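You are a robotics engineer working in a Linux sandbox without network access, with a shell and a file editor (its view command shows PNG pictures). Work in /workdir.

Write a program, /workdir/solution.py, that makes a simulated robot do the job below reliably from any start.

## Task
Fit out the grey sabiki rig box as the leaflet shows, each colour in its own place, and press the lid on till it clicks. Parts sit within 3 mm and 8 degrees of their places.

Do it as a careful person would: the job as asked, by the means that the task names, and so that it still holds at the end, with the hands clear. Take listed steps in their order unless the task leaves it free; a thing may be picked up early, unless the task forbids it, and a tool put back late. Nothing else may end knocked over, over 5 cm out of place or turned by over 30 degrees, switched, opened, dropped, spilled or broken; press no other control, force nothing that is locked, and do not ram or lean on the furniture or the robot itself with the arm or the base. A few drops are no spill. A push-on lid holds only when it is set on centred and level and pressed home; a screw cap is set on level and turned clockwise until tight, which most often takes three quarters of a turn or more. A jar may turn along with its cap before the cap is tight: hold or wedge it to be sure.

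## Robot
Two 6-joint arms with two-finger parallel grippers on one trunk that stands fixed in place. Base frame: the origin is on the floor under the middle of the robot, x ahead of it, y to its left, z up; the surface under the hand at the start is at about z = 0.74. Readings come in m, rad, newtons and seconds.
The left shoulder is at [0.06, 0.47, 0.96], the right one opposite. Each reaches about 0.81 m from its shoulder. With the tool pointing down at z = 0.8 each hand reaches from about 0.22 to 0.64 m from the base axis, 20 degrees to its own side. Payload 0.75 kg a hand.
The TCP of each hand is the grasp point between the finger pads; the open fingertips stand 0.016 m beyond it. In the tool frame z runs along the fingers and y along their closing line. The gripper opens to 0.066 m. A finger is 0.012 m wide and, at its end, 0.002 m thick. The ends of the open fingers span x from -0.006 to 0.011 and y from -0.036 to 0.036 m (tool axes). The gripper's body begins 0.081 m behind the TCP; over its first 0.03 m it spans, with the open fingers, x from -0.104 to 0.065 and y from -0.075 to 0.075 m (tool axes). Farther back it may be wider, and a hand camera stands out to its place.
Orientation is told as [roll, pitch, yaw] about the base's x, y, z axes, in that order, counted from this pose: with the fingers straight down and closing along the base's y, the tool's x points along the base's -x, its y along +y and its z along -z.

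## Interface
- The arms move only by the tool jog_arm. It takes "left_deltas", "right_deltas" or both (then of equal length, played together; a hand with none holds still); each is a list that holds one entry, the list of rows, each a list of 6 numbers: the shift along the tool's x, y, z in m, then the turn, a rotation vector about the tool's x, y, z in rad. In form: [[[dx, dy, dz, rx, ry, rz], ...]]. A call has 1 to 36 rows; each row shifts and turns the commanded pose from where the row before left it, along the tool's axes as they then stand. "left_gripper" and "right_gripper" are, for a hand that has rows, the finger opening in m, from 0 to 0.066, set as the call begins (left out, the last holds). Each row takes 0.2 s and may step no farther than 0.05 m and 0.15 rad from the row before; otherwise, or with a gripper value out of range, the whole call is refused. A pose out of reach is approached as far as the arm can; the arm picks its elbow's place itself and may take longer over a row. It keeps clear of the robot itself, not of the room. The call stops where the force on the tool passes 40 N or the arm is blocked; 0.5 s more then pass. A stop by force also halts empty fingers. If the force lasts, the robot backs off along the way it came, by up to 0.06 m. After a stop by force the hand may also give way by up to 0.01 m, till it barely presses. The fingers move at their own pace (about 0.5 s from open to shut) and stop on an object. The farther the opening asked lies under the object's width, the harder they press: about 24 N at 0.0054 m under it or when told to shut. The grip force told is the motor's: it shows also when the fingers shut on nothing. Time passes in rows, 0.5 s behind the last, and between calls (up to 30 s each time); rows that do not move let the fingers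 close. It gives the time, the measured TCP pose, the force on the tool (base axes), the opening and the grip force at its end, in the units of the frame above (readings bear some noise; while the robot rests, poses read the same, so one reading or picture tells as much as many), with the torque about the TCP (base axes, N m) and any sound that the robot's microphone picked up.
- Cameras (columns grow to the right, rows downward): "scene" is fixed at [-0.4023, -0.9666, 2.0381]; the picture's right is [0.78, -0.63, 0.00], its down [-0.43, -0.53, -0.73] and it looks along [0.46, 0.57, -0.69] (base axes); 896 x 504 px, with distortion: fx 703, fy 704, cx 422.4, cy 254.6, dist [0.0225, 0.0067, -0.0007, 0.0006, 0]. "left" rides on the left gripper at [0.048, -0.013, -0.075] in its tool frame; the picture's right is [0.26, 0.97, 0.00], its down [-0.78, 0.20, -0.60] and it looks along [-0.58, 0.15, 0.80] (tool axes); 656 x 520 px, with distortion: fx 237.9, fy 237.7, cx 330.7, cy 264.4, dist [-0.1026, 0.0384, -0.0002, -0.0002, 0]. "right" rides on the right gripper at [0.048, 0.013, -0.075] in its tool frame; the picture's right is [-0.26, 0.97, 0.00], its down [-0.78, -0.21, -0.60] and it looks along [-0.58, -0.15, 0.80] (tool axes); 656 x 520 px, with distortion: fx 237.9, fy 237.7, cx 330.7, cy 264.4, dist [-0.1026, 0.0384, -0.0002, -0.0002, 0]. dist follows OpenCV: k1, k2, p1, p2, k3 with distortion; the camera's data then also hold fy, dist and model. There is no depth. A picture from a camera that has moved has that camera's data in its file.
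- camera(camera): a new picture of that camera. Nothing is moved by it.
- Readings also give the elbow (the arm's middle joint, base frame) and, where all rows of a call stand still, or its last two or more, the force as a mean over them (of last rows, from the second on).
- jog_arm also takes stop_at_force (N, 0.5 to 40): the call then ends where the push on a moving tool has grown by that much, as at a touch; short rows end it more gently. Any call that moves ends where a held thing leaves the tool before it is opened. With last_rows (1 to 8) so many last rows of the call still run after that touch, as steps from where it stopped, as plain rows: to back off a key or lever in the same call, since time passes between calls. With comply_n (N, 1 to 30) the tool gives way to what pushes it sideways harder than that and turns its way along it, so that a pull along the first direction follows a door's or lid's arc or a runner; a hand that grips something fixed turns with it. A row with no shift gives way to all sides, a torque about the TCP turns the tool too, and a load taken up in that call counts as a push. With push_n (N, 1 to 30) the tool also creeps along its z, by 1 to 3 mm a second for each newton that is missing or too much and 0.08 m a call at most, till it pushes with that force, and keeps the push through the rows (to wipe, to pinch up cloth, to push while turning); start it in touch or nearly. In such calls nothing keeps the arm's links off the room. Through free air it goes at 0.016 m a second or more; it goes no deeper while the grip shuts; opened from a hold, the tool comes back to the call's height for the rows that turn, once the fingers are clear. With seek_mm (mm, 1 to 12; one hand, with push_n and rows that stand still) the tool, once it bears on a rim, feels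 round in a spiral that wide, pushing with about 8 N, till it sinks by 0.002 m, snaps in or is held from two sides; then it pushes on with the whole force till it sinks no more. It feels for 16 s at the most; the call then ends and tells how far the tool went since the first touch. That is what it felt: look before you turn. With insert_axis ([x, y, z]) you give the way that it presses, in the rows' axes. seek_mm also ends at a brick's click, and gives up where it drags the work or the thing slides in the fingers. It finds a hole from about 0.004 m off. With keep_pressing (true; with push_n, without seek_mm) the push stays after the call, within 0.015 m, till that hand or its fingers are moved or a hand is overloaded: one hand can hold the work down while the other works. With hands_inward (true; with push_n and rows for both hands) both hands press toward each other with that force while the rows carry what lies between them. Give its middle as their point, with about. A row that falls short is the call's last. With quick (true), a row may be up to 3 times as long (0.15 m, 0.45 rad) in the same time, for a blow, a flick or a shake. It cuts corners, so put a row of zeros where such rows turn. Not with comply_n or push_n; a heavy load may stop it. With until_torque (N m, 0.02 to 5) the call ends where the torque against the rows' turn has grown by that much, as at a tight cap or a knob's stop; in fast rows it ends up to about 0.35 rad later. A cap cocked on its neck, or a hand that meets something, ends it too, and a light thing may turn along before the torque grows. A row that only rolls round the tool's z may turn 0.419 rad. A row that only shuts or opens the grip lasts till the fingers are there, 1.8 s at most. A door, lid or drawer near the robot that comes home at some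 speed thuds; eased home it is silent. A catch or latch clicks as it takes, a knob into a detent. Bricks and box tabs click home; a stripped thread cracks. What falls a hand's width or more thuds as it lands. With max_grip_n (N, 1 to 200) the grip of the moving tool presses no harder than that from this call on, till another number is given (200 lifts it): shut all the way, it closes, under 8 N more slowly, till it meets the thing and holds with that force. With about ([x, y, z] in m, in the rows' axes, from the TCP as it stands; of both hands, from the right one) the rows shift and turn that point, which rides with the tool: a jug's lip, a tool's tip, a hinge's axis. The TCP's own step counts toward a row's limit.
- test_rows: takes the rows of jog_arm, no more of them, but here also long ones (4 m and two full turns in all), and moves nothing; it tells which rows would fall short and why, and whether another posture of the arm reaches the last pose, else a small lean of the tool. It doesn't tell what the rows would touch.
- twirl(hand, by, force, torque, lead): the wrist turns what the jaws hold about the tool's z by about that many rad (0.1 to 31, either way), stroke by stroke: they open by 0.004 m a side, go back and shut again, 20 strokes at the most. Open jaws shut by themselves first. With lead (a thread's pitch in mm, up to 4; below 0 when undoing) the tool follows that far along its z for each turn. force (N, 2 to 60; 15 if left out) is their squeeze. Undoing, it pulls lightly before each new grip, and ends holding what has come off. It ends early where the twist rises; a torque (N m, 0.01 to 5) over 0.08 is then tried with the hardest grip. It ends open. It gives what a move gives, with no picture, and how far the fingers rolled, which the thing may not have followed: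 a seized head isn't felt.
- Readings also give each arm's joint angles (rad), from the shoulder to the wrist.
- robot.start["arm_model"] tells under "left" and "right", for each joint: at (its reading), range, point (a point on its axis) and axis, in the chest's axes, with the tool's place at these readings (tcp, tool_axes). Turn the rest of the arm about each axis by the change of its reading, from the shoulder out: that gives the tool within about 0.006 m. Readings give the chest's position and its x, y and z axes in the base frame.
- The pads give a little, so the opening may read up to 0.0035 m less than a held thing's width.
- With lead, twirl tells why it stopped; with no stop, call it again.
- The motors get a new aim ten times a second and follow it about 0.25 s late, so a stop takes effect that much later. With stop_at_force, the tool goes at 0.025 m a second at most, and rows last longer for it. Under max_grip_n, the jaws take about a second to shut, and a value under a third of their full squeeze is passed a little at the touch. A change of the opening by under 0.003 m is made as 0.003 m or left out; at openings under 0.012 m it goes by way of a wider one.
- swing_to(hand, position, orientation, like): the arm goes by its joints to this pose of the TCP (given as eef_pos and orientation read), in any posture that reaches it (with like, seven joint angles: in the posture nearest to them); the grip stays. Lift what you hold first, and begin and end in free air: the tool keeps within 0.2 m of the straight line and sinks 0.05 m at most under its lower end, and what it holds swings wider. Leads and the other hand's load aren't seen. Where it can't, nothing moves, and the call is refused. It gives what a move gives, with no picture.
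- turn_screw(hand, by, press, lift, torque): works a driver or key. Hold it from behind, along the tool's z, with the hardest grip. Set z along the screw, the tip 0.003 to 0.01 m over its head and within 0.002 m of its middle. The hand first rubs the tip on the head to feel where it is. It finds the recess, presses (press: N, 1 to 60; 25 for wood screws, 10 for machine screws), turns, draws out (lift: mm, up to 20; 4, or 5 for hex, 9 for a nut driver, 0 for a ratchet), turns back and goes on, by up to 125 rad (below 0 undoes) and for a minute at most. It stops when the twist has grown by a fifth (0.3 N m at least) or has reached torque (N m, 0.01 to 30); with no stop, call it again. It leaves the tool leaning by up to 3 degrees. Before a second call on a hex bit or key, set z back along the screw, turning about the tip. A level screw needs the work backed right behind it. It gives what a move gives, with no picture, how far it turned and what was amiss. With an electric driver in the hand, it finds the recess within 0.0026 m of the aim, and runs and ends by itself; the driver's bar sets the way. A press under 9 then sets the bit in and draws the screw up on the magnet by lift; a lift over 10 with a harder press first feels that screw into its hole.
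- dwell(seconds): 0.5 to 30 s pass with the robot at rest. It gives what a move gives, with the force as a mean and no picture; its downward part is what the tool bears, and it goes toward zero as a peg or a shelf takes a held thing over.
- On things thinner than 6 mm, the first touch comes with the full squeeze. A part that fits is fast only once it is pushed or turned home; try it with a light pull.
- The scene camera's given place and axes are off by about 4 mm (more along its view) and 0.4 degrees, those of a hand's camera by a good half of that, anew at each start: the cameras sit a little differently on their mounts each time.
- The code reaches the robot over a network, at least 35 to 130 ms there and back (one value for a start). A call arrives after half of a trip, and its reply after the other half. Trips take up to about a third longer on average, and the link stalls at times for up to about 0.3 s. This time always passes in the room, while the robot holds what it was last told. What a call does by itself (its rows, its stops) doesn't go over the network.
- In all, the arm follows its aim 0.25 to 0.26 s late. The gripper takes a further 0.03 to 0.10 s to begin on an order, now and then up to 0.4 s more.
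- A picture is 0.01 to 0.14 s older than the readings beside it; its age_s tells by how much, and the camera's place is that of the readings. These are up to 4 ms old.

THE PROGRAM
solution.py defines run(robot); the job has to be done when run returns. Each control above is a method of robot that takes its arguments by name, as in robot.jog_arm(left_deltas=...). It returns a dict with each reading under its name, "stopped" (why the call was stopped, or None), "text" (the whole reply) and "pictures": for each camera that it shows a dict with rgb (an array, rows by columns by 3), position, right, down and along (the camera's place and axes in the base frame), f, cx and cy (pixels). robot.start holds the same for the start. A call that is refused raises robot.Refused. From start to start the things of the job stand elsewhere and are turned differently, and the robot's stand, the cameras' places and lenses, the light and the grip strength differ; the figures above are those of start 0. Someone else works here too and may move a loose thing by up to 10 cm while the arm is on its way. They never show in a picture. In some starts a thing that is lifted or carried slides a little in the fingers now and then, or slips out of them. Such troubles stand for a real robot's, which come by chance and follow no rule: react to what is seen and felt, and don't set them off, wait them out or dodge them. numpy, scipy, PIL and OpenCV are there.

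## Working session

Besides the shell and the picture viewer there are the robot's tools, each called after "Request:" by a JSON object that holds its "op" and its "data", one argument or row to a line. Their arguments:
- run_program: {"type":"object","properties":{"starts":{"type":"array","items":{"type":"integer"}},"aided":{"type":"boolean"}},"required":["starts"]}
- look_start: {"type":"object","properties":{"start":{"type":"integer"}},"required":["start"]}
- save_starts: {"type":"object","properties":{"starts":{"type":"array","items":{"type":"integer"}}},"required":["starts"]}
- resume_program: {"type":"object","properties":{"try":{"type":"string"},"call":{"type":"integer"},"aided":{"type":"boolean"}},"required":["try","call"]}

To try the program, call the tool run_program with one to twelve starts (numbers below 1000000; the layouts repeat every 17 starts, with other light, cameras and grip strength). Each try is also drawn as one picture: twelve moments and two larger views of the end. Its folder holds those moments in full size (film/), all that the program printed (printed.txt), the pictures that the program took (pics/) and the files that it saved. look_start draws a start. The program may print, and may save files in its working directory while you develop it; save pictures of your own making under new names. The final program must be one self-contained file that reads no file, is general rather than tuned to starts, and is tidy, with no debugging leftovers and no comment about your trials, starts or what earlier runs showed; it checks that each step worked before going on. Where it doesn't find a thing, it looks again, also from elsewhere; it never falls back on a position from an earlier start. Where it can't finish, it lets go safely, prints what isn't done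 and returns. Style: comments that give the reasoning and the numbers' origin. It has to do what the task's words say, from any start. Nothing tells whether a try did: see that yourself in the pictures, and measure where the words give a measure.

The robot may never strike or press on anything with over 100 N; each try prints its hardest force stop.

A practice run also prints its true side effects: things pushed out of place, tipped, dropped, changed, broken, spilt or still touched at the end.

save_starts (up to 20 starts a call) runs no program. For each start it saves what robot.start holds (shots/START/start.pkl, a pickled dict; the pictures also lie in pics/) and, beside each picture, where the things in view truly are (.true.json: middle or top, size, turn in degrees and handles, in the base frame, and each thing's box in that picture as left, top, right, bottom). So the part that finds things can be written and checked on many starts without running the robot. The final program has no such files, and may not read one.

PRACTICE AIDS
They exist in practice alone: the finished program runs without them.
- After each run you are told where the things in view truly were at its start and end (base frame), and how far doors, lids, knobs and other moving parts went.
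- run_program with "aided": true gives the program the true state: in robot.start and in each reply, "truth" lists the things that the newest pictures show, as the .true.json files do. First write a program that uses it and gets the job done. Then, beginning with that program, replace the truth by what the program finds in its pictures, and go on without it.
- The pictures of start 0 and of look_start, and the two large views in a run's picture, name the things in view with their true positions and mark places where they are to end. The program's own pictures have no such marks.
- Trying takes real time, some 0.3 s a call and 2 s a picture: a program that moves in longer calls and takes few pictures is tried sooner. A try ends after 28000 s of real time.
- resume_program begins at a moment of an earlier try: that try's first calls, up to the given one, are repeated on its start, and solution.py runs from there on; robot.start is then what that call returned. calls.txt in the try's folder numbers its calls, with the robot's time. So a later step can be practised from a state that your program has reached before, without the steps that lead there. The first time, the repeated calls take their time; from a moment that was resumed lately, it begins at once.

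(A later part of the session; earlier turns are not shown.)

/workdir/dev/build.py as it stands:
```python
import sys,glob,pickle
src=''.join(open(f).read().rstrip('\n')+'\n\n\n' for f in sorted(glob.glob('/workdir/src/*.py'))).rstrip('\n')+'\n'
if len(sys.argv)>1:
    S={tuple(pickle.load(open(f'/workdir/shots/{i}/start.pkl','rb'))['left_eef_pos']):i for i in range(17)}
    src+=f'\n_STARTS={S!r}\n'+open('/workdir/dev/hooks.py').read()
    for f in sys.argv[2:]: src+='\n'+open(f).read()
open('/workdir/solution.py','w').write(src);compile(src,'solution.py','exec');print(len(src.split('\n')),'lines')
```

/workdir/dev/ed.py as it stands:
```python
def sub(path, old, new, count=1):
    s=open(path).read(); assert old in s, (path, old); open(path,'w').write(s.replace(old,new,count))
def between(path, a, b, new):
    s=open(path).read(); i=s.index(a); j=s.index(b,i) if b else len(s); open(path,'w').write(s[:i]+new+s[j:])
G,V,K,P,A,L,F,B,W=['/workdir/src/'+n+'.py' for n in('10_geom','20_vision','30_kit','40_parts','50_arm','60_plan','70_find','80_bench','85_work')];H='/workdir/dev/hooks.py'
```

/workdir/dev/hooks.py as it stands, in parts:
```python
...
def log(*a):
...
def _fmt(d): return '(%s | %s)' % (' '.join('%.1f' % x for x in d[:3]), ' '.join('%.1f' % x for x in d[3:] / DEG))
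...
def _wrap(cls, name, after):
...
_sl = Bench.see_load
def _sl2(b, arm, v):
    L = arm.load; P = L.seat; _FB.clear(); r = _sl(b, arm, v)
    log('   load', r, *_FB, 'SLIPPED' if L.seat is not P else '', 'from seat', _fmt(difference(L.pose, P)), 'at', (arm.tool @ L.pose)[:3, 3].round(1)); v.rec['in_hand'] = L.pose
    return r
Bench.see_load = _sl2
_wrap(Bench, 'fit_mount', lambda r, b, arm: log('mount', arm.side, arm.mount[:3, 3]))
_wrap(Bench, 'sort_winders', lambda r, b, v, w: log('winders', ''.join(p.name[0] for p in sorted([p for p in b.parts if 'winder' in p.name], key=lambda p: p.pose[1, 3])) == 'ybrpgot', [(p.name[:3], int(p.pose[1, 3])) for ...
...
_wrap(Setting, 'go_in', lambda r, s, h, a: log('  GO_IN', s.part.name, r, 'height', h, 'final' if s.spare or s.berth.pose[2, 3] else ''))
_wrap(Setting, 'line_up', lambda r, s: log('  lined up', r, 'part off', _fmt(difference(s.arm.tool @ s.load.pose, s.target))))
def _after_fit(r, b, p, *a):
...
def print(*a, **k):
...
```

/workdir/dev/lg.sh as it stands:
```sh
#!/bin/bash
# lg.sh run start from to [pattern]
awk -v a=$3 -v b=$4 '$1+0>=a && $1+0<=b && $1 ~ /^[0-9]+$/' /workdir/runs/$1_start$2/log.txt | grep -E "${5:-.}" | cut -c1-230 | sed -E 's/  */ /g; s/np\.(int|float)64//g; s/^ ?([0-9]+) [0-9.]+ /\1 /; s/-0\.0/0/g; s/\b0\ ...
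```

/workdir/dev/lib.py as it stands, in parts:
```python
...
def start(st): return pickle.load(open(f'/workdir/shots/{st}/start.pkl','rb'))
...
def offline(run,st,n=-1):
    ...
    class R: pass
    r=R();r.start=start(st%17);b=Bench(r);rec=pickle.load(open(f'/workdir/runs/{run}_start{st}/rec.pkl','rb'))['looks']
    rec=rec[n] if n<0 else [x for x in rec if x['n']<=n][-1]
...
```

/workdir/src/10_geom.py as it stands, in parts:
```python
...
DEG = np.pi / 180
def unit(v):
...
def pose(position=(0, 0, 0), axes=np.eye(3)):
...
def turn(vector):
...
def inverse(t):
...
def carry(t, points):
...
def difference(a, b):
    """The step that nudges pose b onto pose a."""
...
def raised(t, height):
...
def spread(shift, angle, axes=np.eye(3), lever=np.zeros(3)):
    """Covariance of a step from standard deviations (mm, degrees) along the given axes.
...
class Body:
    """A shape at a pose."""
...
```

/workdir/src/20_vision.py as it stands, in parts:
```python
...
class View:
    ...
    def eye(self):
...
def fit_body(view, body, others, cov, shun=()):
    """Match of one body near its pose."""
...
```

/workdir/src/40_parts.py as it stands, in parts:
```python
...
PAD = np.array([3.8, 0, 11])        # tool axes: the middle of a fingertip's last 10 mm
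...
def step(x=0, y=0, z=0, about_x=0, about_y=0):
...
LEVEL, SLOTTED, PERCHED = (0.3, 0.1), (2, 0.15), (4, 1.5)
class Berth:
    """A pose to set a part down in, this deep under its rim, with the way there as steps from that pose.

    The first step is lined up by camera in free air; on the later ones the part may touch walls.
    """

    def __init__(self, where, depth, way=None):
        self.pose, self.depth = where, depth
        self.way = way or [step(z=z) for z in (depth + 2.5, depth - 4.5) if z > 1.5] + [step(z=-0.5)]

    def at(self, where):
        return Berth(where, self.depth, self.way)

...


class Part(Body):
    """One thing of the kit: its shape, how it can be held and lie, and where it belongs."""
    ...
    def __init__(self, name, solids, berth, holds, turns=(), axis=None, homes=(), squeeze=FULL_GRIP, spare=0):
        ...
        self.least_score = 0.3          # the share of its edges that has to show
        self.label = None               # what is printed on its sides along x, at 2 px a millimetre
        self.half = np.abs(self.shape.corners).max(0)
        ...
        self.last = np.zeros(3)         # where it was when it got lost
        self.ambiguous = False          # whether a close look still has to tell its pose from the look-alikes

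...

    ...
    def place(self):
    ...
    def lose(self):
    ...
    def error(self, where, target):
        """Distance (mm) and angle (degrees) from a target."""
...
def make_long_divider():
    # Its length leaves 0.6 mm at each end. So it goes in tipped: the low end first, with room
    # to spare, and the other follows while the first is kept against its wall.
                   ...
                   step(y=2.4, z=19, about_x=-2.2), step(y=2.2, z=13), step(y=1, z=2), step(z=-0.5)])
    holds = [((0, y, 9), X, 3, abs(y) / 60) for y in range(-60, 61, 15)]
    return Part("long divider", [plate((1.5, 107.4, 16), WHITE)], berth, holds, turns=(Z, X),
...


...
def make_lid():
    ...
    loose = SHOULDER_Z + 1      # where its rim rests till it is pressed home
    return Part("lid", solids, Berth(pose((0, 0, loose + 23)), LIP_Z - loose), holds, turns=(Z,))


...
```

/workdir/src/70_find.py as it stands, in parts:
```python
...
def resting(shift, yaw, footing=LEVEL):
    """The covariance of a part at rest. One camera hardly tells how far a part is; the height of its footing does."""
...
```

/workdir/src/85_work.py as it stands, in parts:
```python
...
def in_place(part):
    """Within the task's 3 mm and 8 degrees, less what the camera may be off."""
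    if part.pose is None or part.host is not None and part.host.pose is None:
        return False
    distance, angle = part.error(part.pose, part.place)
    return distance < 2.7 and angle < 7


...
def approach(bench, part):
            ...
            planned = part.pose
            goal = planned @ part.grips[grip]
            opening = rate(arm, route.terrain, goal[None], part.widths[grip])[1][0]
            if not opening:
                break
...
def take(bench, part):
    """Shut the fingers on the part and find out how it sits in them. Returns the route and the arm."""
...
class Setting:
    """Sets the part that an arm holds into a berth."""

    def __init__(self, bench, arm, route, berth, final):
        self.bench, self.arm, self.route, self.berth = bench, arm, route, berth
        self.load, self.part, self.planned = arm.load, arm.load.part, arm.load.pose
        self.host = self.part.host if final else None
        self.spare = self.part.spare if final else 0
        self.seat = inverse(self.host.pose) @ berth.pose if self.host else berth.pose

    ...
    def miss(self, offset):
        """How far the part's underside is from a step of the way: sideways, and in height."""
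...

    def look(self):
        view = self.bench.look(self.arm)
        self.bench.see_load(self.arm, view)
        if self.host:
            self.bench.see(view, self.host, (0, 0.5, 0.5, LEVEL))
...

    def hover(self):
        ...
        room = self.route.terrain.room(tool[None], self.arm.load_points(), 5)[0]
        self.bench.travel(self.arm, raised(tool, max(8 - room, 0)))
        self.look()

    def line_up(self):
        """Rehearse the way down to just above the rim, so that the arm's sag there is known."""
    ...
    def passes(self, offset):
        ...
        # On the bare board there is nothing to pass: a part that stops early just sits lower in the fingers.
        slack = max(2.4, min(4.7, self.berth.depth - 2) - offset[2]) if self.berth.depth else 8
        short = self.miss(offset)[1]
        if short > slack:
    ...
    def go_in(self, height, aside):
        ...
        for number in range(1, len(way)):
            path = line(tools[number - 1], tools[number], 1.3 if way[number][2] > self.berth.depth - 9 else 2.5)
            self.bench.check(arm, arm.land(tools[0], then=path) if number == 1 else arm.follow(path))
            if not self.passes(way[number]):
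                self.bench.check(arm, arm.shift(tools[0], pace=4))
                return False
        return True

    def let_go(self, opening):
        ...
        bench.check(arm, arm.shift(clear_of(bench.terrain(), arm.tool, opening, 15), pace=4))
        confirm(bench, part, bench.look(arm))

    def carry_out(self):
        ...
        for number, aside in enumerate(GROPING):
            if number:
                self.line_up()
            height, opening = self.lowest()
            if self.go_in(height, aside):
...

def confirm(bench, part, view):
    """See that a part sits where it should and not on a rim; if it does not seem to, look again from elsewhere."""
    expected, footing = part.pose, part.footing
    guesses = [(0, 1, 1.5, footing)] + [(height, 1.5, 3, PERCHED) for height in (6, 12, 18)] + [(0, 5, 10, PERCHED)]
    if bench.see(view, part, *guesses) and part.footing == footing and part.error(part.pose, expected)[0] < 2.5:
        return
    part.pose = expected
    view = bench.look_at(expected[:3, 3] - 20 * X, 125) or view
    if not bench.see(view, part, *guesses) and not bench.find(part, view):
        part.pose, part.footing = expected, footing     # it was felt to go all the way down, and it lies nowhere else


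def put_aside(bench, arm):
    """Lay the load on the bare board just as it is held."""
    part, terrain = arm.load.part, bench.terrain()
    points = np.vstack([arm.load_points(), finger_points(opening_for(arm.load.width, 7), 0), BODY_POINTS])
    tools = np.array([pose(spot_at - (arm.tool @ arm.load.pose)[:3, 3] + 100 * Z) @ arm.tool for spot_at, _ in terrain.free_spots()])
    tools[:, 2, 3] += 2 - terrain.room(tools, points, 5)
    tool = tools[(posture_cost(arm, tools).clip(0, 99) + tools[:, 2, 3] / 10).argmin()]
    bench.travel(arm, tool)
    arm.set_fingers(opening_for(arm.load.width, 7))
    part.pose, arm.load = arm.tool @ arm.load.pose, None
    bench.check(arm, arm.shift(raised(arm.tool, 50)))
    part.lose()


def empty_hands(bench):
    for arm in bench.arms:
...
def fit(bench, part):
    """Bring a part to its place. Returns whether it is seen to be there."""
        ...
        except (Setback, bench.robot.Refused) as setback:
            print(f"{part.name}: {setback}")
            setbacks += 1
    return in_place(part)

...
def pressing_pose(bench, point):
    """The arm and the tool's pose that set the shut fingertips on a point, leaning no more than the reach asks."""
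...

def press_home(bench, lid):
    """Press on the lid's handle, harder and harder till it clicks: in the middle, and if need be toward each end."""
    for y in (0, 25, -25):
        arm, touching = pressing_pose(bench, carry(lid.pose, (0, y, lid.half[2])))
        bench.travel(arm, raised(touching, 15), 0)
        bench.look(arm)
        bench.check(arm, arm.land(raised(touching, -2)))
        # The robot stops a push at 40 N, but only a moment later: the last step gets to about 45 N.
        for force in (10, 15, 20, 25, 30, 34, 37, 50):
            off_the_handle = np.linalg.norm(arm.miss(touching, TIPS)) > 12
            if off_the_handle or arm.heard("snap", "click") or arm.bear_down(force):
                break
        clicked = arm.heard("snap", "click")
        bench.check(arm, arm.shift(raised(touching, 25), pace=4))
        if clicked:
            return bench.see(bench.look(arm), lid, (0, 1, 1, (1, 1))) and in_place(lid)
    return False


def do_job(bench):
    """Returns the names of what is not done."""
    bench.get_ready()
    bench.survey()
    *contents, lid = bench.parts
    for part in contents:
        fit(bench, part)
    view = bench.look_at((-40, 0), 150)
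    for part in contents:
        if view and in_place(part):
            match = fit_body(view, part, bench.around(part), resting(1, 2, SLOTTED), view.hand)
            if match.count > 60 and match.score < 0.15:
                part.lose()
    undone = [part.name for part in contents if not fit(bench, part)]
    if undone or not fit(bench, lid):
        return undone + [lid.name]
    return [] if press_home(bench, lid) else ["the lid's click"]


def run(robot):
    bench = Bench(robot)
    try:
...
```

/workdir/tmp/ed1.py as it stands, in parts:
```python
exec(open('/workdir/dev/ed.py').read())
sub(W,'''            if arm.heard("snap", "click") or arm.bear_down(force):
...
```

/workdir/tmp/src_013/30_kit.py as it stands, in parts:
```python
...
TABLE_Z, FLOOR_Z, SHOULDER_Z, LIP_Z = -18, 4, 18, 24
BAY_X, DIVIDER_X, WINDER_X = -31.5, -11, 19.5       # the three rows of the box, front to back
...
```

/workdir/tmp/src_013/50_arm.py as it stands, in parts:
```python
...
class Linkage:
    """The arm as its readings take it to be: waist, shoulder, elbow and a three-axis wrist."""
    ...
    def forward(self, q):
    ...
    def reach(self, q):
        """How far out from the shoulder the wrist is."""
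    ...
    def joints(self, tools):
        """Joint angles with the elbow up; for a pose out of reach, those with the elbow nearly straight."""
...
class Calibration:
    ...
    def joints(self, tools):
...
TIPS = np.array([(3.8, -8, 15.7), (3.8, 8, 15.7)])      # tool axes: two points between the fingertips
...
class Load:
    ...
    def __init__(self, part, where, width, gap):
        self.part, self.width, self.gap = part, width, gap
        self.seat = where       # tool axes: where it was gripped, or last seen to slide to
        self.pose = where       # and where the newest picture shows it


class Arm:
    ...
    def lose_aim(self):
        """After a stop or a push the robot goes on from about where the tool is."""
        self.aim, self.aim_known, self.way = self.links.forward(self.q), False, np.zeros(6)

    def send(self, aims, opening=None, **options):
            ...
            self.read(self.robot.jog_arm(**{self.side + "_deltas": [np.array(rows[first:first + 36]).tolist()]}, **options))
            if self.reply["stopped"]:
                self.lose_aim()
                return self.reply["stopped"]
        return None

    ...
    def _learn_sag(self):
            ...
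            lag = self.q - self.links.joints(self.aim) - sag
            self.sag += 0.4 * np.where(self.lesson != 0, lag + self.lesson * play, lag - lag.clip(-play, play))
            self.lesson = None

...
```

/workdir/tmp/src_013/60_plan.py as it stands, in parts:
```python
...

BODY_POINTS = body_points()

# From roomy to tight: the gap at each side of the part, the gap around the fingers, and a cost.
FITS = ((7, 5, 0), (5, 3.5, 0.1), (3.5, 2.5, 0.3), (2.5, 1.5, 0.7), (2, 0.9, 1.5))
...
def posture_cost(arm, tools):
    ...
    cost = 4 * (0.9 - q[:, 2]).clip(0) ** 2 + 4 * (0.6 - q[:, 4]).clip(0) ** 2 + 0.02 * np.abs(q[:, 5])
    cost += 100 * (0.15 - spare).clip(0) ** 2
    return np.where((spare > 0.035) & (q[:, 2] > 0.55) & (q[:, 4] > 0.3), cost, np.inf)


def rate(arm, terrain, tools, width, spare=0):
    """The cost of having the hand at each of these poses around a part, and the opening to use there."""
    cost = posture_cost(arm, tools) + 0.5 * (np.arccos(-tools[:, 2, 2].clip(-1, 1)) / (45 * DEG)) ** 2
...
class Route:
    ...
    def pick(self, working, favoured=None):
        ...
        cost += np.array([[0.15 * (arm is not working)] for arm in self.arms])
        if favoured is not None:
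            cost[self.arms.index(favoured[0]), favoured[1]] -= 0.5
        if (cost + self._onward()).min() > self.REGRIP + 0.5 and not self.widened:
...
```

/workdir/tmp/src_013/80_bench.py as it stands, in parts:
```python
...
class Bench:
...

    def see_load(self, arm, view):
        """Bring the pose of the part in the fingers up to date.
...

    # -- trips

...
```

```bash
cd /workdir && cat > tmp/p1.py <<'E'
exec(open('/workdir/dev/ed.py').read())
# -- reach
sub(A,'''            if self.reply["stopped"]:
                self.lose_aim()
                return self.reply["stopped"]
''','''            stopped = self.reply["stopped"] or "out of reach" in self.reply["text"] and "the pose is out of reach"
            if stopped:
                self.lose_aim()
                return stopped
''')
sub(A,'''        self.aim, self.aim_known, self.way = self.links.forward(self.q), False, np.zeros(6)
''','''        self.aim, self.aim_known, self.lesson, self.way = self.links.forward(self.q), False, None, np.zeros(6)
''')
sub(A,'''            self.sag += 0.4 * np.where(self.lesson != 0, lag + self.lesson * play, lag - lag.clip(-play, play))
''','''            news = np.where(self.lesson != 0, lag + self.lesson * play, lag - lag.clip(-play, play))
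            if np.abs(news).max() < 0.025:      # more than that comes from touching something
                self.sag = (self.sag + 0.4 * news).clip(self.SAG - 0.02, self.SAG + 0.02)
''')
sub(L,'''    cost += 100 * (0.15 - spare).clip(0) ** 2
    return np.where((spare > 0.035) & (q[:, 2] > 0.55) & (q[:, 4] > 0.3), cost, np.inf)
''','''    cost += 100 * (0.15 - spare).clip(0) ** 2
    in_base = arm.links.forward(q)
    x, z = (in_base[:, axis, :3] @ BODY_POINTS.T + in_base[:, axis, 3:] for axis in (0, 2))
    on_deck = ((x < DECK_X) & (z < DECK_Z)).any(1)
    return np.where((spare > 0.035) & (q[:, 2] > 0.55) & (q[:, 4] > 0.3) & ~on_deck, cost, np.inf)
''')
sub(L,'''BODY_POINTS = body_points()
''','''BODY_POINTS = body_points()
DECK_X, DECK_Z = 185, 855       # base frame: by test_rows, the robot keeps its hands out of the space before and under these
''')
sub(L,'''        if favoured is not None:
''','''        for arm, tool in self.part.grudges:
            alike = np.einsum("nij,ij->n", (self.part.pose @ self.part.grips)[:, :3, :3], tool[:3, :3]) > 2.8    # 26 degrees
            cost[self.arms.index(arm)] += 0.4 * alike
        if favoured is not None:
''')
sub(P,'''        self.ambiguous = False ''','''        self.tried = None                # the arm and the tool's pose of the latest grip on it
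        self.grudges = []               # those of the grips that came to nothing
        self.ambiguous = False ''')
sub(P,"self.tried = None                #","self.tried = None               #")
sub(W,'''            goal = planned @ part.grips[grip]
''','''            goal = planned @ part.grips[grip]
            part.tried = arm, goal
''')
sub(W,'''            print(f"{part.name}: {setback}")
''','''            print(f"{part.name}: {setback}")
            part.grudges += [part.tried] if part.tried else []
''')
# -- load
sub(A,'''        self.seat = where       # tool axes: where it was gripped, or last seen to slide to
        self.pose = where       # and where the newest picture shows it
''','''        self.gripped = where    # tool axes: where it was gripped,
        self.seat = where       # where it was last seen to slide to,
        self.pose = where       # and where the newest picture shows it
''')
between(B,"    def see_load(","    # -- trips",'''    def see_load(self, arm, view, margin):
        """Bring the pose of the part in the fingers up to date. A slip has to match better by the margin.

        One camera can hardly tell how far a small part is. But the pads leave it free only in their own plane,
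        so the likely slips are tried one by one: along the fingers, downward, round the pads, and any of these.
        """
        tool, load = arm.tool, arm.load
        down = unit(-tool[2, :3] * [1, 0, 1])
        slips = [(far * way, (0.5, 0.3, 2.5), 2) for way in [Z] + [down] * bool(down[2] < 0.97) for far in (-4, 4, 10)]
        slips += [(0 * Z, (0.8, 0.3, 1.5), 12), (6 * down, (0.8, 0.3, 3), 12), (4 * down, (4, 0.4, 5), 10)]
        trials = [(load.seat, (0.5, 0.3, 0.6), 1.2)] + [(pose(slip) @ load.gripped, *rest) for slip, *rest in slips]
        bar = load.part.least_score
        for number, (where, shift, angle) in enumerate(trials):
            body = Body(load.part.shape, tool @ where)
            cov = spread(shift, (0.7, angle, 0.7), tool, body.pose[:3, 3] - carry(tool, PAD))
            match = fit_body(view, body, self.around(), cov, arm.fingers(tool))
            found = inverse(tool) @ match.pose
            between_pads = abs(carry(load.gripped @ inverse(found), PAD)[1] - PAD[1]) < 1.5 or number == 0
            if match.score > bar and match.count >= 12 and between_pads:
                load.pose, load.seat = found, found if number else load.seat
                bar = match.score + (0.04 if number else margin)
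            if bar > 0.8:
                break
        view.hand = arm.carried(tool)

''')
sub(B,"abs(carry(load.gripped @ inverse(found), PAD)[1] - PAD[1]) < 1.5 or number == 0","number == 0 or abs(carry(found @ inverse(load.gripped), PAD)[1]) < 1.5")
sub(W,'''    def look(self):
        view = self.bench.look(self.arm)
        self.bench.see_load(self.arm, view)
''','''    def look(self, margin):
        view = self.bench.look(self.arm)
        self.bench.see_load(self.arm, view, margin)
''')
sub(W,'''        self.bench.travel(self.arm, raised(tool, max(8 - room, 0)))
        self.look()
''','''        self.bench.travel(self.arm, raised(tool, max(8 - room, 0)))
        self.look(0.17)         # a chance match gains up to that much
''')
sub(W,'''            self.look()
            sideways''','''            self.look(0.08)     # the part did not go in, so a slip is likely
            sideways''')
sub(W,"        self.spare = self.part.spare if final else 0\n","        self.final, self.spare = final, self.part.spare * final\n")
sub(W,'''        confirm(bench, part, bench.look(arm))
''','''        if self.final:
            confirm(bench, part, bench.look(arm))
''')
sub(W,'''        slack = max(2.4, min(4.7, self.berth.depth - 2) - offset[2]) if self.berth.depth else 8
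''','''        slack = max(2.4, min(4.7, self.berth.depth - 3) - offset[2]) if self.berth.depth else 8
''')
between(W,"def confirm(","def put_aside",'''def confirm(bench, part, view):
    """See that a part sits where it was felt to go and not on a rim. In doubt, a second view decides."""
    expected, others = part.pose, bench.around(part)
    guesses = [(0, 1, 1.5, SLOTTED)] + [(height, 1.5, 3, PERCHED) for height in (6, 12, 18)] + [(0, 5, 10, PERCHED)]

    def matches(view):
        return [fit_body(view, Body(part.shape, raised(expected, height)), others, resting(*doubts), view.hand)
                for height, *doubts in guesses]

    found = matches(view)
    part.pose = found[0].pose
    if in_place(part) and found[0].score > max(0.4, max(match.score for match in found) - 0.08):
        return
    part.pose = expected
    second = bench.look_at(expected[:3, 3] + (-20, 45 * np.sign(expected[1, 3] - view.eye[1]), 0), 125)
    views, found = ([view, second], found + matches(second)) if second else ([view], found)
    seated = fit_in_stereo(views, Body(part.shape, expected), others, resting(0.7, 1, (part.tolerance[1] / 5, 0.3)))
    best = max((fit_in_stereo(views, Body(part.shape, match.pose), others, spread(3, 4)) for match in found),
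               key=lambda match: match.score)
    if max(seated.score, best.score) < part.least_score + 0.05:
        if not bench.find(part, views[-1]):
            part.pose = expected        # it was felt to go all the way down, and it lies nowhere else
    elif best.score > seated.score + 0.1 and best.pose[2, 3] > expected[2, 3] - 1:
        part.pose, part.footing = best.pose, PERCHED


''')
sub(W,'''    """Within the task's 3 mm and 8 degrees, less what the camera may be off."""
''','')
sub(W,'''    distance, angle = part.error(part.pose, part.place)
    return distance < 2.7 and angle < 7
''','''    return np.less(part.error(part.pose, part.place), part.tolerance).all()
''')
sub(P,'''        self.label = None ''','''        self.tolerance = (2.7, 7)       # the task's 3 mm and 8 degrees, less what the camera may be off
        self.label = None ''')
sub(P,'''    return Part("lid", solids, Berth(pose((0, 0, loose + 23)), LIP_Z - loose), holds, turns=(Z,))
''','''    lid = Part("lid", solids, Berth(pose((0, 0, loose + 23)), LIP_Z - loose), holds, turns=(Z,))
    lid.tolerance = (2, 2)      # with one side on the lip it leans by 2.7 degrees or more
    return lid
''')
between(W,"def press_home(","def run(",'''def press_home(bench, lid):
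    """Press on the lid's handle, harder and harder till it clicks: in the middle, and if need be toward each end."""
    for y in (0, 25, -25):
        arm, touching = pressing_pose(bench, carry(lid.place, (0, y, lid.half[2])))
        bench.travel(arm, raised(touching, 15), 0)
        bench.look(arm)
        bench.check(arm, arm.land(raised(touching, -2)))
        seated = True
        # The robot stops a push at 40 N, but only a moment later: the last step gets to about 45 N.
        for force in (10, 15, 20, 25, 30, 34, 37, 50):
            if arm.heard("snap", "click") or arm.bear_down(force):
                break
            # A seated lid's handle is felt up to 2 mm high; one with a side on the lip, 5 mm.
            sideways, height = arm.miss(touching, TIPS)
            seated = force > 10 or height < 3.5
            if sideways > 12 or not seated:
                break
        clicked = arm.heard("snap", "click")
        bench.check(arm, arm.shift(raised(touching, 25), pace=4))
        if clicked or not seated:
            return clicked
    return False


def fill(bench, contents):
    """Fit all parts, and once more those that a look over the box misses. Returns the names of those not in place."""
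    for part in contents:
        fit(bench, part)
    view = bench.look_at((-40, 0), 150)
    for part in contents:
        if view and in_place(part):
            match = fit_body(view, part, bench.around(part), resting(1, 2, SLOTTED), view.hand)
            if match.count > 60 and match.score < 0.15:
                part.lose()
    return [part.name for part in contents if not fit(bench, part)]


def do_job(bench):
    """Returns the names of what is not done."""
    bench.get_ready()
    bench.survey()
    *contents, lid = bench.parts
    for _ in range(3):
        if in_place(lid):       # it is on but did not click: off it comes, for a look at what is under it
            put_aside(bench, take(bench, lid)[1])
        undone = fill(bench, contents)
        if undone or not fit(bench, lid):
            return undone + [lid.name]
        if press_home(bench, lid):
            return []
    return ["the lid's click"]


''')
# hooks
sub(H,'''def _sl2(b, arm, v):
    L = arm.load; P = L.seat; _FB.clear(); r = _sl(b, arm, v)''','''def _sl2(b, arm, v, m):
    L = arm.load; P = L.seat; _FB.clear(); r = _sl(b, arm, v, m)''')
sub(H,"log('   load', r, *_FB, 'SLIPPED' if L.seat is not P else '', 'from seat', _fmt(difference(L.pose, P))","log('   load', m, *_FB, 'SLIPPED' if L.seat is not P else '', 'from grip', _fmt(difference(L.pose, L.gripped))")
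sub(H,"_wrap(Bench, 'fit_mount'",'''_fs = fit_in_stereo
def fit_in_stereo(*a, **k):
    m = _fs(*a, **k); _FB.append('S%.2f' % m.score); return m
_cf = confirm
def confirm(b, p, v):
    P = p.pose; _FB.clear(); _cf(b, p, v)
    log('   confirm', p.name, *_FB[:30], 'moved', p.pose is not None and _fmt(difference(p.pose, P)), p.footing)
    v.rec['parts'] = [(p.name, p.pose) for p in b.parts]
_wrap(Bench, 'fit_mount\'''')
E
python3 tmp/p1.py && python3 dev/build.py dev && cat dev/tplan.py | head -30; dev/lg.sh 013 117 90 150 "pick long|berth|load|land|move|passes|GO_IN|lined" | sed -n '/pick long/,/GO_IN long divider True/p' | cut -c1-150 | head -40
```

```text
2250 lines
# offline plan of the whole job on the true layouts
exec(open('/workdir/dev/lib.py').read())
def easels():
    f='/workdir/tmp/easels.pkl'
    if not os.path.exists(f):
        E={}
        for st in range(17):
            v=View(start(st)['pictures']['scene']);kit=Body(kit_shape());locate_kit(v,kit);e=locate_easel(v,kit);E[st]=e and e.pose
        pickle.dump(E,open(f,'wb'))
    return pickle.load(open(f,'rb'))
def bench_of(st):
    class R: pass
    r=R();r.start=start(st);b=Bench(r);E=easels()[st]
    for a in b.arms: a.calibration=Calibration(a.links,pose(origin(st)),a.q)
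    b.fixtures+=[Body(EASEL,E)] if E is not None else [];b.ground=Terrain(b.fixtures);T={t['name']:t for t in truth(st)}
    for p in b.parts:
        if p.name=='lid': p.pose=pose((-25,-255,23)) if st!=14 else pose((-126,-279,23),rotation(Z*np.pi/2))
        elif 'winder' in p.name: p.pose=p.homes[['yellow','blue','red','purple','green','orange','teal'].index(p.name.split()[0])].pose
        elif p.homes: p.pose=p.homes[0].pose
        else:
            t=T[p.name];R=rotation(Z*(t['yaw']+90)*DEG)
            if t['tilt']>45: R=rotation(Z*t['yaw']*DEG)@rotation(X*np.pi/2)
            p.pose=p.righted(pose(np.array(t['centre'])*1000-origin(st),R))
    return b
def plan(b,p):
    out=[]
    for _ in range(5):
        r=Route(p,b.arms,b.terrain(p));c=r.pick(b.working)
        if c is None: out.append('NOPICK');break
        a,g=c;b.working=a;a.load=Load(p,inverse(p.grips[g]),p.widths[g],1);t0=p.pose@p.grips[g];ch=r.berth_for(a)
97 pick long divider ('right', 8, 3.0)
98 land r at [78.9 -317.9 70.2] off (-0.5 1.0 -2.5 | -0.1 0.1 0) lag [2 19 -8 -4 10 -2] sag [-2 16 -3 1 10 -6] F [-4.3, -0.7, -0.2] gap 16.8
99 see long divider True 0.87/310 moved (-1.1 0 0 | -0.3 4.2 0.2) at [78.6 -249.7 16. ] (2, 0.15)
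100 land r at [79.4 -317.2 49.2] off (-0.3 1.6 -1.0 | -0.1 -0.1 0) lag [4 17 -6 -4 7 -2] sag [-1 17 -2 0 9 -5] F [-2.9, 0, 1.3] gap 16.8
101 see long divider True 0.84/266 moved (1.1 -0.4 0 | 0.4 -4.0 -0.3) at [79.7 -250.1 16. ] (2, 0.15)
102 move r at [80. -319.8 33. ] off (0.7 -0.5 2.1 | -0.3 0.1 0.1) lag [2 18 -19 -11 21 5] sag [0 17 -1 0 7 -5] F [-1.1, 0.2, 1.6] gap 16.8
104 see long divider True 0.88/145 moved (0 0 0 | 0.8 0 0) at [79.7 -250.1 15.9] (2, 0.15)
104 berth (array([-11., 0., 20.]), np.True_)
105 land r at [-13.4 -67.7 85.5] off (-2.4 1.8 3.7 | 0.2 0.1 0.3) lag [1 10 -5 1 14 -3] sag [0 17 -1 0 7 -5] F [-0.8, 0.1, 0.4] gap 1.8
106 load True 0.88/177 from seat (-0.8 0.1 0.9 | -1.2 -1.2 -0.7) at [-13.6 -0.5 61.2]
107 move r at [-10.2 -71.9 61.4] off (0.4 -2.2 -0.5 | -0.1 0 0.1) lag [0 9 5 -2 9 -8] sag [1 15 0 2 8 -5] F [1.1, 1.7, 0.5] gap 1.8
107 passes (0 -1.8 19.8 | -2.2 0 0) True part off (0.3 -4.0 19.2 | -2.3 0 0.1)
108 move r at [-10.1 -68. 61.8] off (0.5 -2.5 0.7 | -0.1 0 0) lag [-4 5 22 5 2 -14] sag [1 15 0 2 8 -5] F [-5.3, -4.5, 0.9] gap 1.8
108 passes (0 2.4 19.0 | -2.2 0 0) True part off (0.4 -0.2 19.5 | -2.3 0 0)
109 move r at [-7.9 -68.7 58.9] off (2.6 -2.2 6.4 | 0 -0.3 0.1) lag [-2 47 -11 -5 22 -3] sag [1 15 0 2 8 -5] F [1.3, 1.7, -1.0] gap 1.8
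110 move r at [-8.5 -66.2 60.8] off (2.1 0.3 9.4 | 0.6 -0.5 0.2) lag [-4 47 -8 3 15 -8] sag [1 15 0 2 8 -5] F [6.6, 5.6, -2.3] gap 1.8
110 passes (0 2.2 13.0 | 0 0 0) False part off (2.1 2.7 22.2 | 0.6 -0.5 0.2)
111 move r at [-9.2 -70.7 72.6] off (1.4 -1.0 4.1 | 0.2 -0.3 0.1) lag [-4 43 11 7 4 -13] sag [1 15 0 2 8 -5] F [0.4, -0.1, -2.5] gap 1.8
111 GO_IN long divider False height -0.5 final
112 land r at [-9.2 -70.7 69.6] off (1.4 -1.0 1.1 | 0.2 -0.1 -0.1) lag [-4 10 1 1 6 -6] sag [1 15 0 2 8 -5] F [0.2, 1.2, 1.4] gap 1.8
113 load True 0.91/175 from seat (0 -0.2 0 | -0.5 -0.1 -0.1) at [-9.8 -2.5 49.8]
114 land r at [-10.5 -69.9 69.1] off (0 -0.3 0.5 | -0.1 0 0.5) lag [-3 13 -8 0 16 -11] sag [0 11 6 3 4 -7] F [0.9, -0.5, 0.3] gap 1.8
115 load True 0.93/175 from seat (-0.1 -0.2 0 | -0.5 -0.2 -0.2) at [-12.2 -2.6 46.1]
115 lined up None part off (-1.2 -2.6 26.1 | -2.4 -0.1 0.5)
116 move r at [-11.4 -69.9 61.5] off (-0.8 -0.4 -0.4 | -0.1 0.3 0.1) lag [-1 13 -4 1 17 -6] sag [0 11 6 3 6 -10] F [0.5, -0.4, 1.0] gap 1.8
116 passes (0 -1.8 19.8 | -2.2 0 0) True part off (-1.0 -2.2 19.2 | -2.3 0.3 0.1)
117 move r at [-9.5 -67.1 61.6] off (1.1 -1.8 0.5 | -0.1 -0.1 0) lag [-5 6 21 6 0 -17] sag [0 11 6 3 6 -10] F [-4.0, -3.7, 0.5] gap 1.8
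117 passes (0 2.4 19.0 | -2.2 0 0) True part off (1.1 0.6 19.4 | -2.3 -0.1 0)
118 move r at [-8.4 -68.4 55.9] off (2.2 -2.0 3.4 | 0.1 -0.3 0.1) lag [-3 45 3 -1 10 -13] sag [0 11 6 3 6 -10] F [7.7, 4.7, -1.5] gap 2.1
119 move r at [-9.2 -65.7 55.9] off (1.4 0.7 4.4 | 0.2 -0.3 0) lag [-3 49 -5 -1 12 -6] sag [0 11 6 3 6 -10] F [4.3, 3.3, -1.2] gap 1.8
119 passes (0 2.2 13.0 | 0 0 0) False part off (1.5 2.9 16.7 | 0.2 -0.3 0)
120 move r at [-8.2 -69.4 73.3] off (2.4 0.2 4.6 | 0.2 -0.1 -0.2) lag [-5 57 -11 6 17 -6] sag [0 11 6 3 6 -10] F [0.4, 0.8, -2.0] gap 1.8
120 GO_IN long divider False height -0.5 final
121 land r at [-11. -69.9 68.4] off (-0.4 -0.4 -0.2 | -0.2 0.3 0.3) lag [-3 17 -15 -1 24 -7] sag [0 11 6 3 6 -10] F [-0.5, -0.1, 0.9] gap 1.8
122 load True 0.92/174 from seat (0.1 -0.2 -0.2 | -0.5 0 -0.1) at [-11.2 -2.3 46.9]
122 lined up None part off (-0.2 -2.3 26.9 | -2.2 0.2 0.3)
123 move r at [-10.7 -70.1 61.2] off (-0.2 -0.6 -0.7 | -0.2 -0.1 0.1) lag [-3 12 -3 -4 14 -8] sag [-1 14 -1 3 12 -10] F [1.1, -0.1, 1.4] gap 1.8
123 passes (0 -1.8 19.8 | -2.2 0 0) True part off (-0.3 -2.4 18.8 | -2.4 -0.1 0.1)
124 move r at [-8.7 -67.5 61.1] off (1.8 -2.2 0 | -0.1 0.1 0.2) lag [-8 20 -8 7 21 -18] sag [-1 14 -1 3 12 -10] F [-5.6, -6.4, 0] gap 1.8
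124 passes (0 2.4 19.0 | -2.2 0 0) True part off (1.6 0.2 18.9 | -2.3 0.1 0.2)
```

```bash
cd /workdir && for s in 102 103 104 105 106 107 108 109 110 116 117 118; do echo -n "$s: "; dev/lg.sh 013 $s 0 2000 | sed -n '/pick long/,/FIT long/p' | awk '/pick long/{printf "%s%s ", $5,$6} /travel/{t=$0} /passes.*19\.0/{sub(/.*part off /,""); sub(/\|/,"");split($0,a,/[( )]+/); printf "[%s %s yaw%s", a[2],a[3],a[7]} /passes.*(13\.0|2\.0|-0\.5) \|.*False/{sub(/.*part off /,""); split($0,a,/[( )]+/); printf " z%s", a[4]} /GO_IN/{printf "%s] ", substr($5,1,1)} END{sub(/.*travel/,"",t); print t}' | cut -c1-330; done
```

```text
102: ('right',386, [3.0 -0.4 yaw-0.3T]  r [-11. -8. 77.] z [-0. 0.17 -0.99] q [0.78 0.89 0.92 0.09 1.2 2.29]
103: ('right',392, [0.1 1.2 yaw0.2T]  r [-11. -9. 76.] z [0. 0.49 -0.87] q [0.83 1.02 0.76 0.38 0.97 2.28]
104: ('right',388, [-0.9 1.7 yaw0.1T]  r [-11. -8. 77.] z [-0. 0.29 -0.96] q [0.8 1.02 0.69 0.2 1.22 2.32]
105: ('right',390, [2.5 -2.6 yaw-0.2 z17.6F] [1.9 1.6 yaw-0.1 z19.5F] [1.9 -2.0 yaw0 z11.9F] [4.2 -0.6 yaw0.1 z11.4F] [0 1.9 yaw0T]  r [-11. -9. 76.] z [0. 0.39 -0.92] q [0.76 0.92 0.91 0.36 1.05 2.25]
106: ('right',390, [3.6 -0.1 yaw-0.2 z9.8F] [1.7 1.3 yaw-0.1 z9.4F] [0.5 0.2 yaw0.4T]  r [-11. -9. 78.] z [0. 0.39 -0.92] q [0.77 0.94 0.87 0.33 1.08 2.19]
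107: ('right',388, [0.2 0.4 yaw0.1 z9.6F] [0.6 0 yaw-0.1T]  r [-11. -9. 78.] z [-0. 0.28 -0.96] q [0.78 0.98 0.75 0.24 1.2 2.31]
108: ('right',388, [-0.5 1.2 yaw0.2T]  r [-11. -8. 76.] z [0. 0.28 -0.96] q [0.83 0.96 0.81 0.17 1.11 2.33]
109: ('right',390, [4.2 -0.9 yaw-0.3T]  r [-11. -9. 78.] z [0. 0.39 -0.92] q [0.77 0.92 0.91 0.35 1.05 2.16]
110: ('right',296, [3.7 -3.1 yaw-0.3 z14.6F] [-0.2 -2.7 yaw0[0.6 1.8 yaw0 z20.1F] [0.9 1.0 yaw0T]  r [-11. -25. 75.] z [-0. 0.49 -0.87] q [0.77 1.04 0.72 0.43 1.1 2.23]
116: ('right',390, [0.3 0.6 yaw0.1 z9.1F] [-0.2 0.5 yaw0.1 z10.4F] [-1.1 -0.5 yaw0T]  r [-11. -8. 76.] z [-0. 0.38 -0.93] q [0.78 0.93 0.9 0.32 1.03 2.27]
117: ('right',8, [3.5 -1.4 yaw-0.3 z19.7F] [1.3 1.6 yaw0.1 z22.6F] [2.6 0.6 yaw-0.2 z18.9F] F] F] [2.3 1.2 yaw-0.3 z20.5F] [1.2 3.7 yaw0.1F] T] ('right',8, [0.4 -0.2 yaw0 z22.2F] [1.1 0.6 yaw0 z16.7F] [1.6 0.2 yaw0.2 z19.4F] [2.0 0.9 yaw0.1 z16.2F] [-0.7 1.5 yaw-0.2 z17.7F] [1.0 4.6 yaw0.1F] [5.5 -4.0 yaw0.1 z19.9F]  z8.8F] T] ('righ
118: ('right',390, [0.5 0.5 yaw-0.1T]  r [-11. -8. 75.] z [0. 0.37 -0.93] q [0.76 0.93 0.9 0.36 1.06 2.2 ]
```

```bash
cd /workdir && cat > tmp/t6.py <<'E'
import sys;A=sys.argv[1:];sys.argv=['x']
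exec(open('/workdir/dev/lib.py').read())
for a in A:
    run,st,n0,n1=a.split(':');st=int(st)
    S=pickle.load(open(f'/workdir/runs/{run}_start{st}/rec.pkl','rb'))['sends']
    for s in S:
        if int(n0)<=s['n']<=int(n1):
            K=Linkage(start(st%17),s['side']);c0,c1=K.joints(s['a0']),K.joints(s['aims'][-1]);I=lambda v:str((1e3*v).round().astype(int).tolist()).replace(' ','')
            print(s['n'],len(s['aims']),'dcmd',I(c1-c0),'dq',I(s['q']-s['q0']),'lag',I(s['q']-c1),'sag',I(s['sag']),'dtcp',(K.forward(s['q'])-K.forward(s['q0']))[:3,3].round(1),'F',s['reply'][s['side']+'_force'])
E
dev/lg.sh 013 109 0 2000 | sed -n '/pick long/,/FIT long/p' | grep -E "passes|load" | cut -c1-110;  dev/lg.sh 013 106 0 2000 | sed -n '/pick long/,/FIT long/p' | grep -E "passes|load" | cut -c1-110 | head -6
```

```text
133 load True 0.90/169 from seat (0 -0.1 0.2 | 0.1 0.3 -0.2) at [-15.6 -0.1 58.2]
134 passes (0 -1.8 19.8 | -2.2 0 0) True part off (2.3 -3.8 21.0 | -2.1 -0.1 -0.1)
135 passes (0 2.4 19.0 | -2.2 0 0) True part off (4.2 -0.9 21.1 | -2.3 -0.2 -0.3)
137 passes (0 2.2 13.0 | 0 0 0) True part off (-0.1 0.6 10.6 | -0.2 -0.2 0.2)
138 passes (0 1.0 2.0 | 0 0 0) True part off (0.7 0.7 1.4 | 0 -0.1 0.2)
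139 passes (0 0 -0.5 | 0 0 0) True part off (0.7 0.7 1.4 | 0 -0.1 0.2)
146 load True 0.90/168 from seat (-0.2 0 0.3 | 0 -0.4 -0.4) at [-10.6 0.1 59.4]
147 passes (0 -1.8 19.8 | -2.2 0 0) True part off (1.6 -2.8 20.1 | -2.1 0.1 -0.2)
148 passes (0 2.4 19.0 | -2.2 0 0) True part off (3.6 -0.1 19.9 | -2.1 -0.1 -0.2)
149 passes (0 2.2 13.0 | 0 0 0) True part off (1.2 1.8 13.0 | -0.1 -0.3 0.2)
151 passes (0 1.0 2.0 | 0 0 0) False part off (1.9 2.8 9.8 | 0.3 -0.5 -0.1)
154 load True 0.90/167 from seat (-0.1 0 0.3 | -0.2 -0.1 -0.6) at [-10.6 -3.1 45.5]
```

```bash
cd /workdir && python3 tmp/t6.py 013:109:132:139 013:106:145:151; dev/lg.sh 013 109 132 137 "land|move|look" | cut -c1-120
```

```text
132 28 dcmd [484,96,-345,-113,39,586] dq [487,99,-348,-113,43,589] lag [3,12,-4,-4,7,4] sag [0,4,9,0,-2,-1] dtcp [-96.4 249.9  43.6] F [-0.4, 0.2, 0.4]
134 13 dcmd [-5,34,2,-4,-35,-5] dq [-9,26,9,-2,-40,-11] lag [-1,4,3,-2,2,-2] sag [2,7,7,0,0,0] dtcp [  6.7  -3.6 -17.3] F [1.0, 0.8, 2.8]
135 5 dcmd [10,15,-40,-11,17,17] dq [3,17,-35,-10,17,16] lag [-8,6,8,-1,3,-3] sag [2,7,7,0,0,0] dtcp [1.8 2.9 0.1] F [-4.2, -4.1, 2.8]
136 6 dcmd [-14,-50,68,59,-66,-57] dq [-5,-19,51,48,-59,-49] lag [1,37,-9,-11,10,5] sag [2,7,7,0,0,0] dtcp [-0.5  2.5 -0.2] F [5.5, 4.3, 1.0]
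137 14 dcmd [4,41,1,1,-2,-1] dq [2,9,17,6,-12,-9] lag [-1,5,8,-6,0,-3] sag [2,7,7,0,0,0] dtcp [ -3.8  -1.4 -10.5] F [-0.8, -1.2, 2.1]
138 6 dcmd [-6,13,11,7,-21,-13] dq [-2,17,0,10,-16,-12] lag [3,10,-3,-3,5,-2] sag [2,7,7,0,0,0] dtcp [ 0.8  0.1 -9.2] F [1.2, 0.5, 3.8]
139 3 dcmd [1,0,7,3,-7,-5] dq [0,0,0,0,0,0] lag [2,10,-10,-6,12,3] sag [2,7,7,0,0,0] dtcp [0. 0. 0.] F [0.1, 0.1, 3.7]
145 28 dcmd [477,127,-406,-129,100,606] dq [478,133,-413,-124,102,598] lag [1,8,-1,-3,2,-2] sag [1,2,12,-1,-1,3] dtcp [-91.  248.4  42.9] F [0.3, 0.4, 0.7]
147 13 dcmd [-7,20,33,16,-52,-15] dq [-7,17,36,18,-51,-11] lag [0,5,1,-1,3,3] sag [2,5,8,0,-1,0] dtcp [  1.2  -2.9 -19.4] F [0.0, 1.2, 4.4]
148 5 dcmd [10,15,-40,-11,17,16] dq [2,14,-27,-6,9,7] lag [-7,4,15,4,-5,-7] sag [2,5,8,0,-1,0] dtcp [ 1.9  2.7 -0.2] F [-4.1, -4.4, 2.9]
149 6 dcmd [-15,-52,70,58,-67,-57] dq [-4,-10,55,47,-60,-50] lag [3,46,0,-7,2,0] sag [2,5,8,0,-1,0] dtcp [-2.4  1.3 -7.2] F [4.4, 4.9, -1.8]
150 6 dcmd [-2,53,12,7,-23,-14] dq [-1,3,8,14,-19,-5] lag [4,-5,-4,-1,6,9] sag [2,5,8,0,-1,0] dtcp [ 0.5  1.4 -2.9] F [-6.5, -5.9, 11.4]
151 14 dcmd [4,2,0,1,-2,-1] dq [1,0,0,-7,0,1] lag [0,-6,-4,-8,8,10] sag [2,5,8,0,-1,0] dtcp [ 0.1 -0.5 -0.4] F [-3.3, -4.5, 11.2]
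132 land r at [-13.7 -6.9 74.5] off (-2.7 1.7 -3.2 | -0.3 0.3 0.3) lag [3 12 -2 -3 6 3] sag [0 4 9 0 -2 -1] F [-0.4, 0.2
133 look r score 0.67 news (-1.6 0 -0.7 | 0.2 0.2 0) off (-4.3 1.7 -4.0 | 0 0.5 0.3)
134 move r at [-8.6 -10.7 56.6] off (2.3 -2.0 1.2 | 0.1 -0.1 -0.1) lag [-1 4 4 -2 2 -2] sag [2 7 7 0 0 0] F [1.0, 0.8, 2
135 move r at [-6.8 -7.6 56.7] off (4.2 -3.2 2.1 | -0.1 -0.2 -0.3) lag [-8 5 9 -1 2 -3] sag [2 7 7 0 0 0] F [-4.2, -4.1,
136 move r at [-7.3 -5.3 56.5] off (3.7 -0.1 8.2 | 0.2 -0.7 0) lag [1 37 -7 -11 9 5] sag [2 7 7 0 0 0] F [5.5, 4.3, 1.0]
137 move r at [-11.1 -6.8 46. ] off (-0.2 -1.6 -1.3 | -0.2 -0.2 0.2) lag [-1 5 9 -6 -1 -3] sag [2 7 7 0 0 0] F [-0.8, -1
```

```bash
cd /workdir && cat > tmp/t7.py <<'E'
import sys;sys.argv=['x']
exec(open('/workdir/dev/lib.py').read())
rows=[]
for st in (102,103,104,106,107,109,110,116,117,118):
    R=pickle.load(open(f'/workdir/runs/013_start{st}/rec.pkl','rb'));S={s['n']:s for s in R['sends']};Lk={l['n']:l for l in R['looks']}
    Ks={s:Linkage(start(st%17),s) for s in('left','right')};prev={}
    for l in open(f'/workdir/runs/013_start{st}/log.txt'):
        w=l.split()
        if len(w)<3 or w[2]!='land': continue
        n=int(w[0]);s=S[n];K=Ks[s['side']];q=Lk[n+1]['q'] if n+1 in Lk else s['q']
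        c=K.joints(s['aims']);d=c[-1]-c[-4];more=Arm.BY_REACH*K.reach(q);way=np.sign(d)*(np.abs(d)>1.5e-3)
        ideal=q-c[-1]-more+way*(Arm.PLAY+more)
        J=np.array([(K.forward(q+1e-4*e)-K.forward(q))[:3,3]/1e-4 for e in np.eye(6)]).T
        cur=dict(ideal=ideal,sag=s['sag'],p=K.forward(q)[:3,3],J=J,way=way,load=s['load'])
        p=prev.get(s['side'])
        if p is not None and np.linalg.norm(p['p']-cur['p'])<35: rows.append((p,cur))
        prev[s['side']]=cur
print(len(rows))
a=np.array([p['ideal']-p['sag'] for p,c in rows])*1e3;b=np.array([c['ideal']-p['sag'] for p,c in rows])*1e3;ok=np.array([(p['way']!=0)&(c['way']!=0) for p,c in rows])
for j in range(6):
    m=ok[:,j];g=(a[m,j]@b[m,j])/(a[m,j]@a[m,j]);print(j,m.sum(),'sd first %.1f gain %.2f resid'%(a[m,j].std(),g),[round((b[m,j]-k*a[m,j]).std(),1) for k in(0,.4,.6,.8,1)])
for k in(0,.4,.6,.8,1):
    e=np.array([c['J']@((bb-k*aa)*o)/1e3 for (p,c),aa,bb,o in zip(rows,a,b,ok)]);print(k,e.std(0).round(2))
E
python3 tmp/t7.py
```

```text
177
0 0 sd first nan gain nan resid [np.float64(nan), np.float64(nan), np.float64(nan), np.float64(nan), np.float64(nan)]
1 175 sd first 6.2 gain 0.57 resid [np.float64(6.3), np.float64(5.3), np.float64(5.2), np.float64(5.4), np.float64(5.9)]
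2 174 sd first 10.4 gain 0.54 resid [np.float64(10.7), np.float64(9.2), np.float64(9.1), np.float64(9.5), np.float64(10.3)]
3 74 sd first 4.3 gain 0.70 resid [np.float64(4.6), np.float64(3.7), np.float64(3.5), np.float64(3.5), np.float64(3.7)]
4 177 sd first 7.1 gain 0.48 resid [np.float64(7.4), np.float64(6.6), np.float64(6.6), np.float64(6.9), np.float64(7.5)]
5 114 sd first 4.9 gain 0.49 resid [np.float64(5.0), np.float64(4.4), np.float64(4.4), np.float64(4.7), np.float64(5.1)]
0 [1.   0.86 2.39]
0.4 [0.81 0.75 2.09]
0.6 [0.79 0.75 2.09]
0.8 [0.81 0.79 2.21]
1 [0.89 0.87 2.41]/workdir/tmp/t7.py:21: RuntimeWarning: invalid value encountered in scalar divide
  m=ok[:,j];g=(a[m,j]@b[m,j])/(a[m,j]@a[m,j]);print(j,m.sum(),'sd first %.1f gain %.2f resid'%(a[m,j].std(),g),[round((b[m,j]-k*a[m,j]).std(),1) for k in(0,.4,.6,.8,1)])
numpy/_core/_methods.py:222: RuntimeWarning: Degrees of freedom <= 0 for slice
  ret = _var(a, axis=axis, dtype=dtype, out=out, ddof=ddof,
numpy/_core/_methods.py:180: RuntimeWarning: invalid value encountered in divide
  arrmean = um.true_divide(arrmean, div, out=arrmean,
numpy/_core/_methods.py:214: RuntimeWarning: invalid value encountered in scalar divide
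  ret = ret.dtype.type(ret / rcount)
```

```bash
cd /workdir && cat > tmp/p1.py <<'E'
exec(open('/workdir/dev/ed.py').read())
sub(P,'''    The first step is lined up by camera in free air; on the later ones the part may touch walls.
    """

    def __init__(self, where, depth, way=None):
        self.pose, self.depth = where, depth
''','''    The first step is in free air; on the later ones the part may touch walls.
    While it passes the rim, the wrist wags it by so many degrees.
    """

    def __init__(self, where, depth, way=None, wag=0):
        self.pose, self.depth, self.wag = where, depth, wag
''')
sub(P,"return Berth(where, self.depth, self.way)","return Berth(where, self.depth, self.way, self.wag)")
between(P,"    # Its length leaves 0.6 mm at each end.","    holds = [((0, y, 9)",'''    # Its length leaves 0.6 mm at each end. So it goes in tipped: the low end first, with room to spare,
    # and the other follows while the first is kept against its wall. An end that comes down beside its slot
    # only pivots the plate in the fingers and is not felt, so both ends are wagged by 2 mm to find their slots.
    way = [step(y=y, z=z, about_x=-2.8) for y, z in ((-1.5, 28), (-1.5, 20.5), (2.2, 17.5), (2.2, 10))]
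    berth = Berth(pose((DIVIDER_X, 0, FLOOR_Z + 16)), 20, way + [step(y=0.5, z=2), step(z=-0.5)], wag=1.1)
''')
sub(W,'''            path = line(tools[number - 1], tools[number], 1.3 if way[number][2] > self.berth.depth - 9 else 2.5)
''','''            path = line(tools[number - 1], tools[number], 1.3 if way[number][2] > self.berth.depth - 9 else 2.5)
            if self.berth.wag and way[number][2] > 5:
                path = line(tools[number - 1], tools[number], 0.7)
                wags = self.berth.wag * DEG * np.sin(np.arange(len(path))[::-1] * np.pi / 2)
                path = [tool @ turn(wag * Z) for tool, wag in zip(path, wags)]
''')
sub(W,'''            if number:
                self.line_up()
''','''            if number or self.berth.wag:
                self.line_up(0.08 if number else 0.17)
''')
sub(W,"    def line_up(self):","    def line_up(self, margin):")
sub(W,"self.look(0.08)     # the part did not go in, so a slip is likely","self.look(margin)")
sub(W,"        self.look(0.17)         # a chance match gains up to that much\n","        self.look(self.UNLIKELY)\n")
sub(W,"self.line_up(0.08 if number else 0.17)","self.line_up(self.LIKELY if number else self.UNLIKELY)")
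sub(W,'''    """Sets the part that an arm holds into a berth."""
''','''    """Sets the part that an arm holds into a berth."""

    # How much better a slip has to match: more than chance can gain, or less once the part has failed to go in.
    UNLIKELY, LIKELY = 0.17, 0.08
''')
sub(H,"lambda r, s: log('  lined up', r,","lambda r, s, m: log('  lined up',")
E
python3 tmp/p1.py; cat > dev/e5.py <<'E'
def experiment(robot):
    b=Bench(robot);b.get_ready();b.survey()
    p=[p for p in b.parts if p.name=='long divider'][0];berth=p.berth
    for i in range(4):
        fit(b,p)
        if i<3:
            p.berth=p.homes[0];fit(b,p);p.berth=berth
    b.park()
E
python3 dev/build.py dev dev/e5.py; time python3 dev/fake.py 15 2>&1 | tail -5; grep -c . tmp/fake/log.txt; grep -E "GO_IN|FIT|PRINT|Error" tmp/fake/log.txt | head
```

```text
2267 lines
long divider: the fingers have no room around it
long divider: the fingers have no room around it
long divider: the fingers have no room around it
long divider: the fingers have no room around it
long divider: the fingers have no room around it
454
  26   44.8   GO_IN long divider True height -0.5 final
  28   48.2 PRINT long divider: the fingers have no room around it
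  41   78.2   GO_IN long divider True height -0.5 final
  43   81.8 PRINT long divider: the fingers have no room around it
  58  113.8   GO_IN long divider True height -0.5 final
  60  117.2 PRINT long divider: the fingers have no room around it
  64  127.6 PRINT long divider: the fingers have no room around it
  64  127.6 == FIT long divider False None
  78  150.2 PRINT long divider: the fingers shut to 0.0 mm on 3.0 mm
  93  180.6   GO_IN long divider True height -0.5 final
real	1m39.840s
user	1m24.903s
sys	0m19.275s
```

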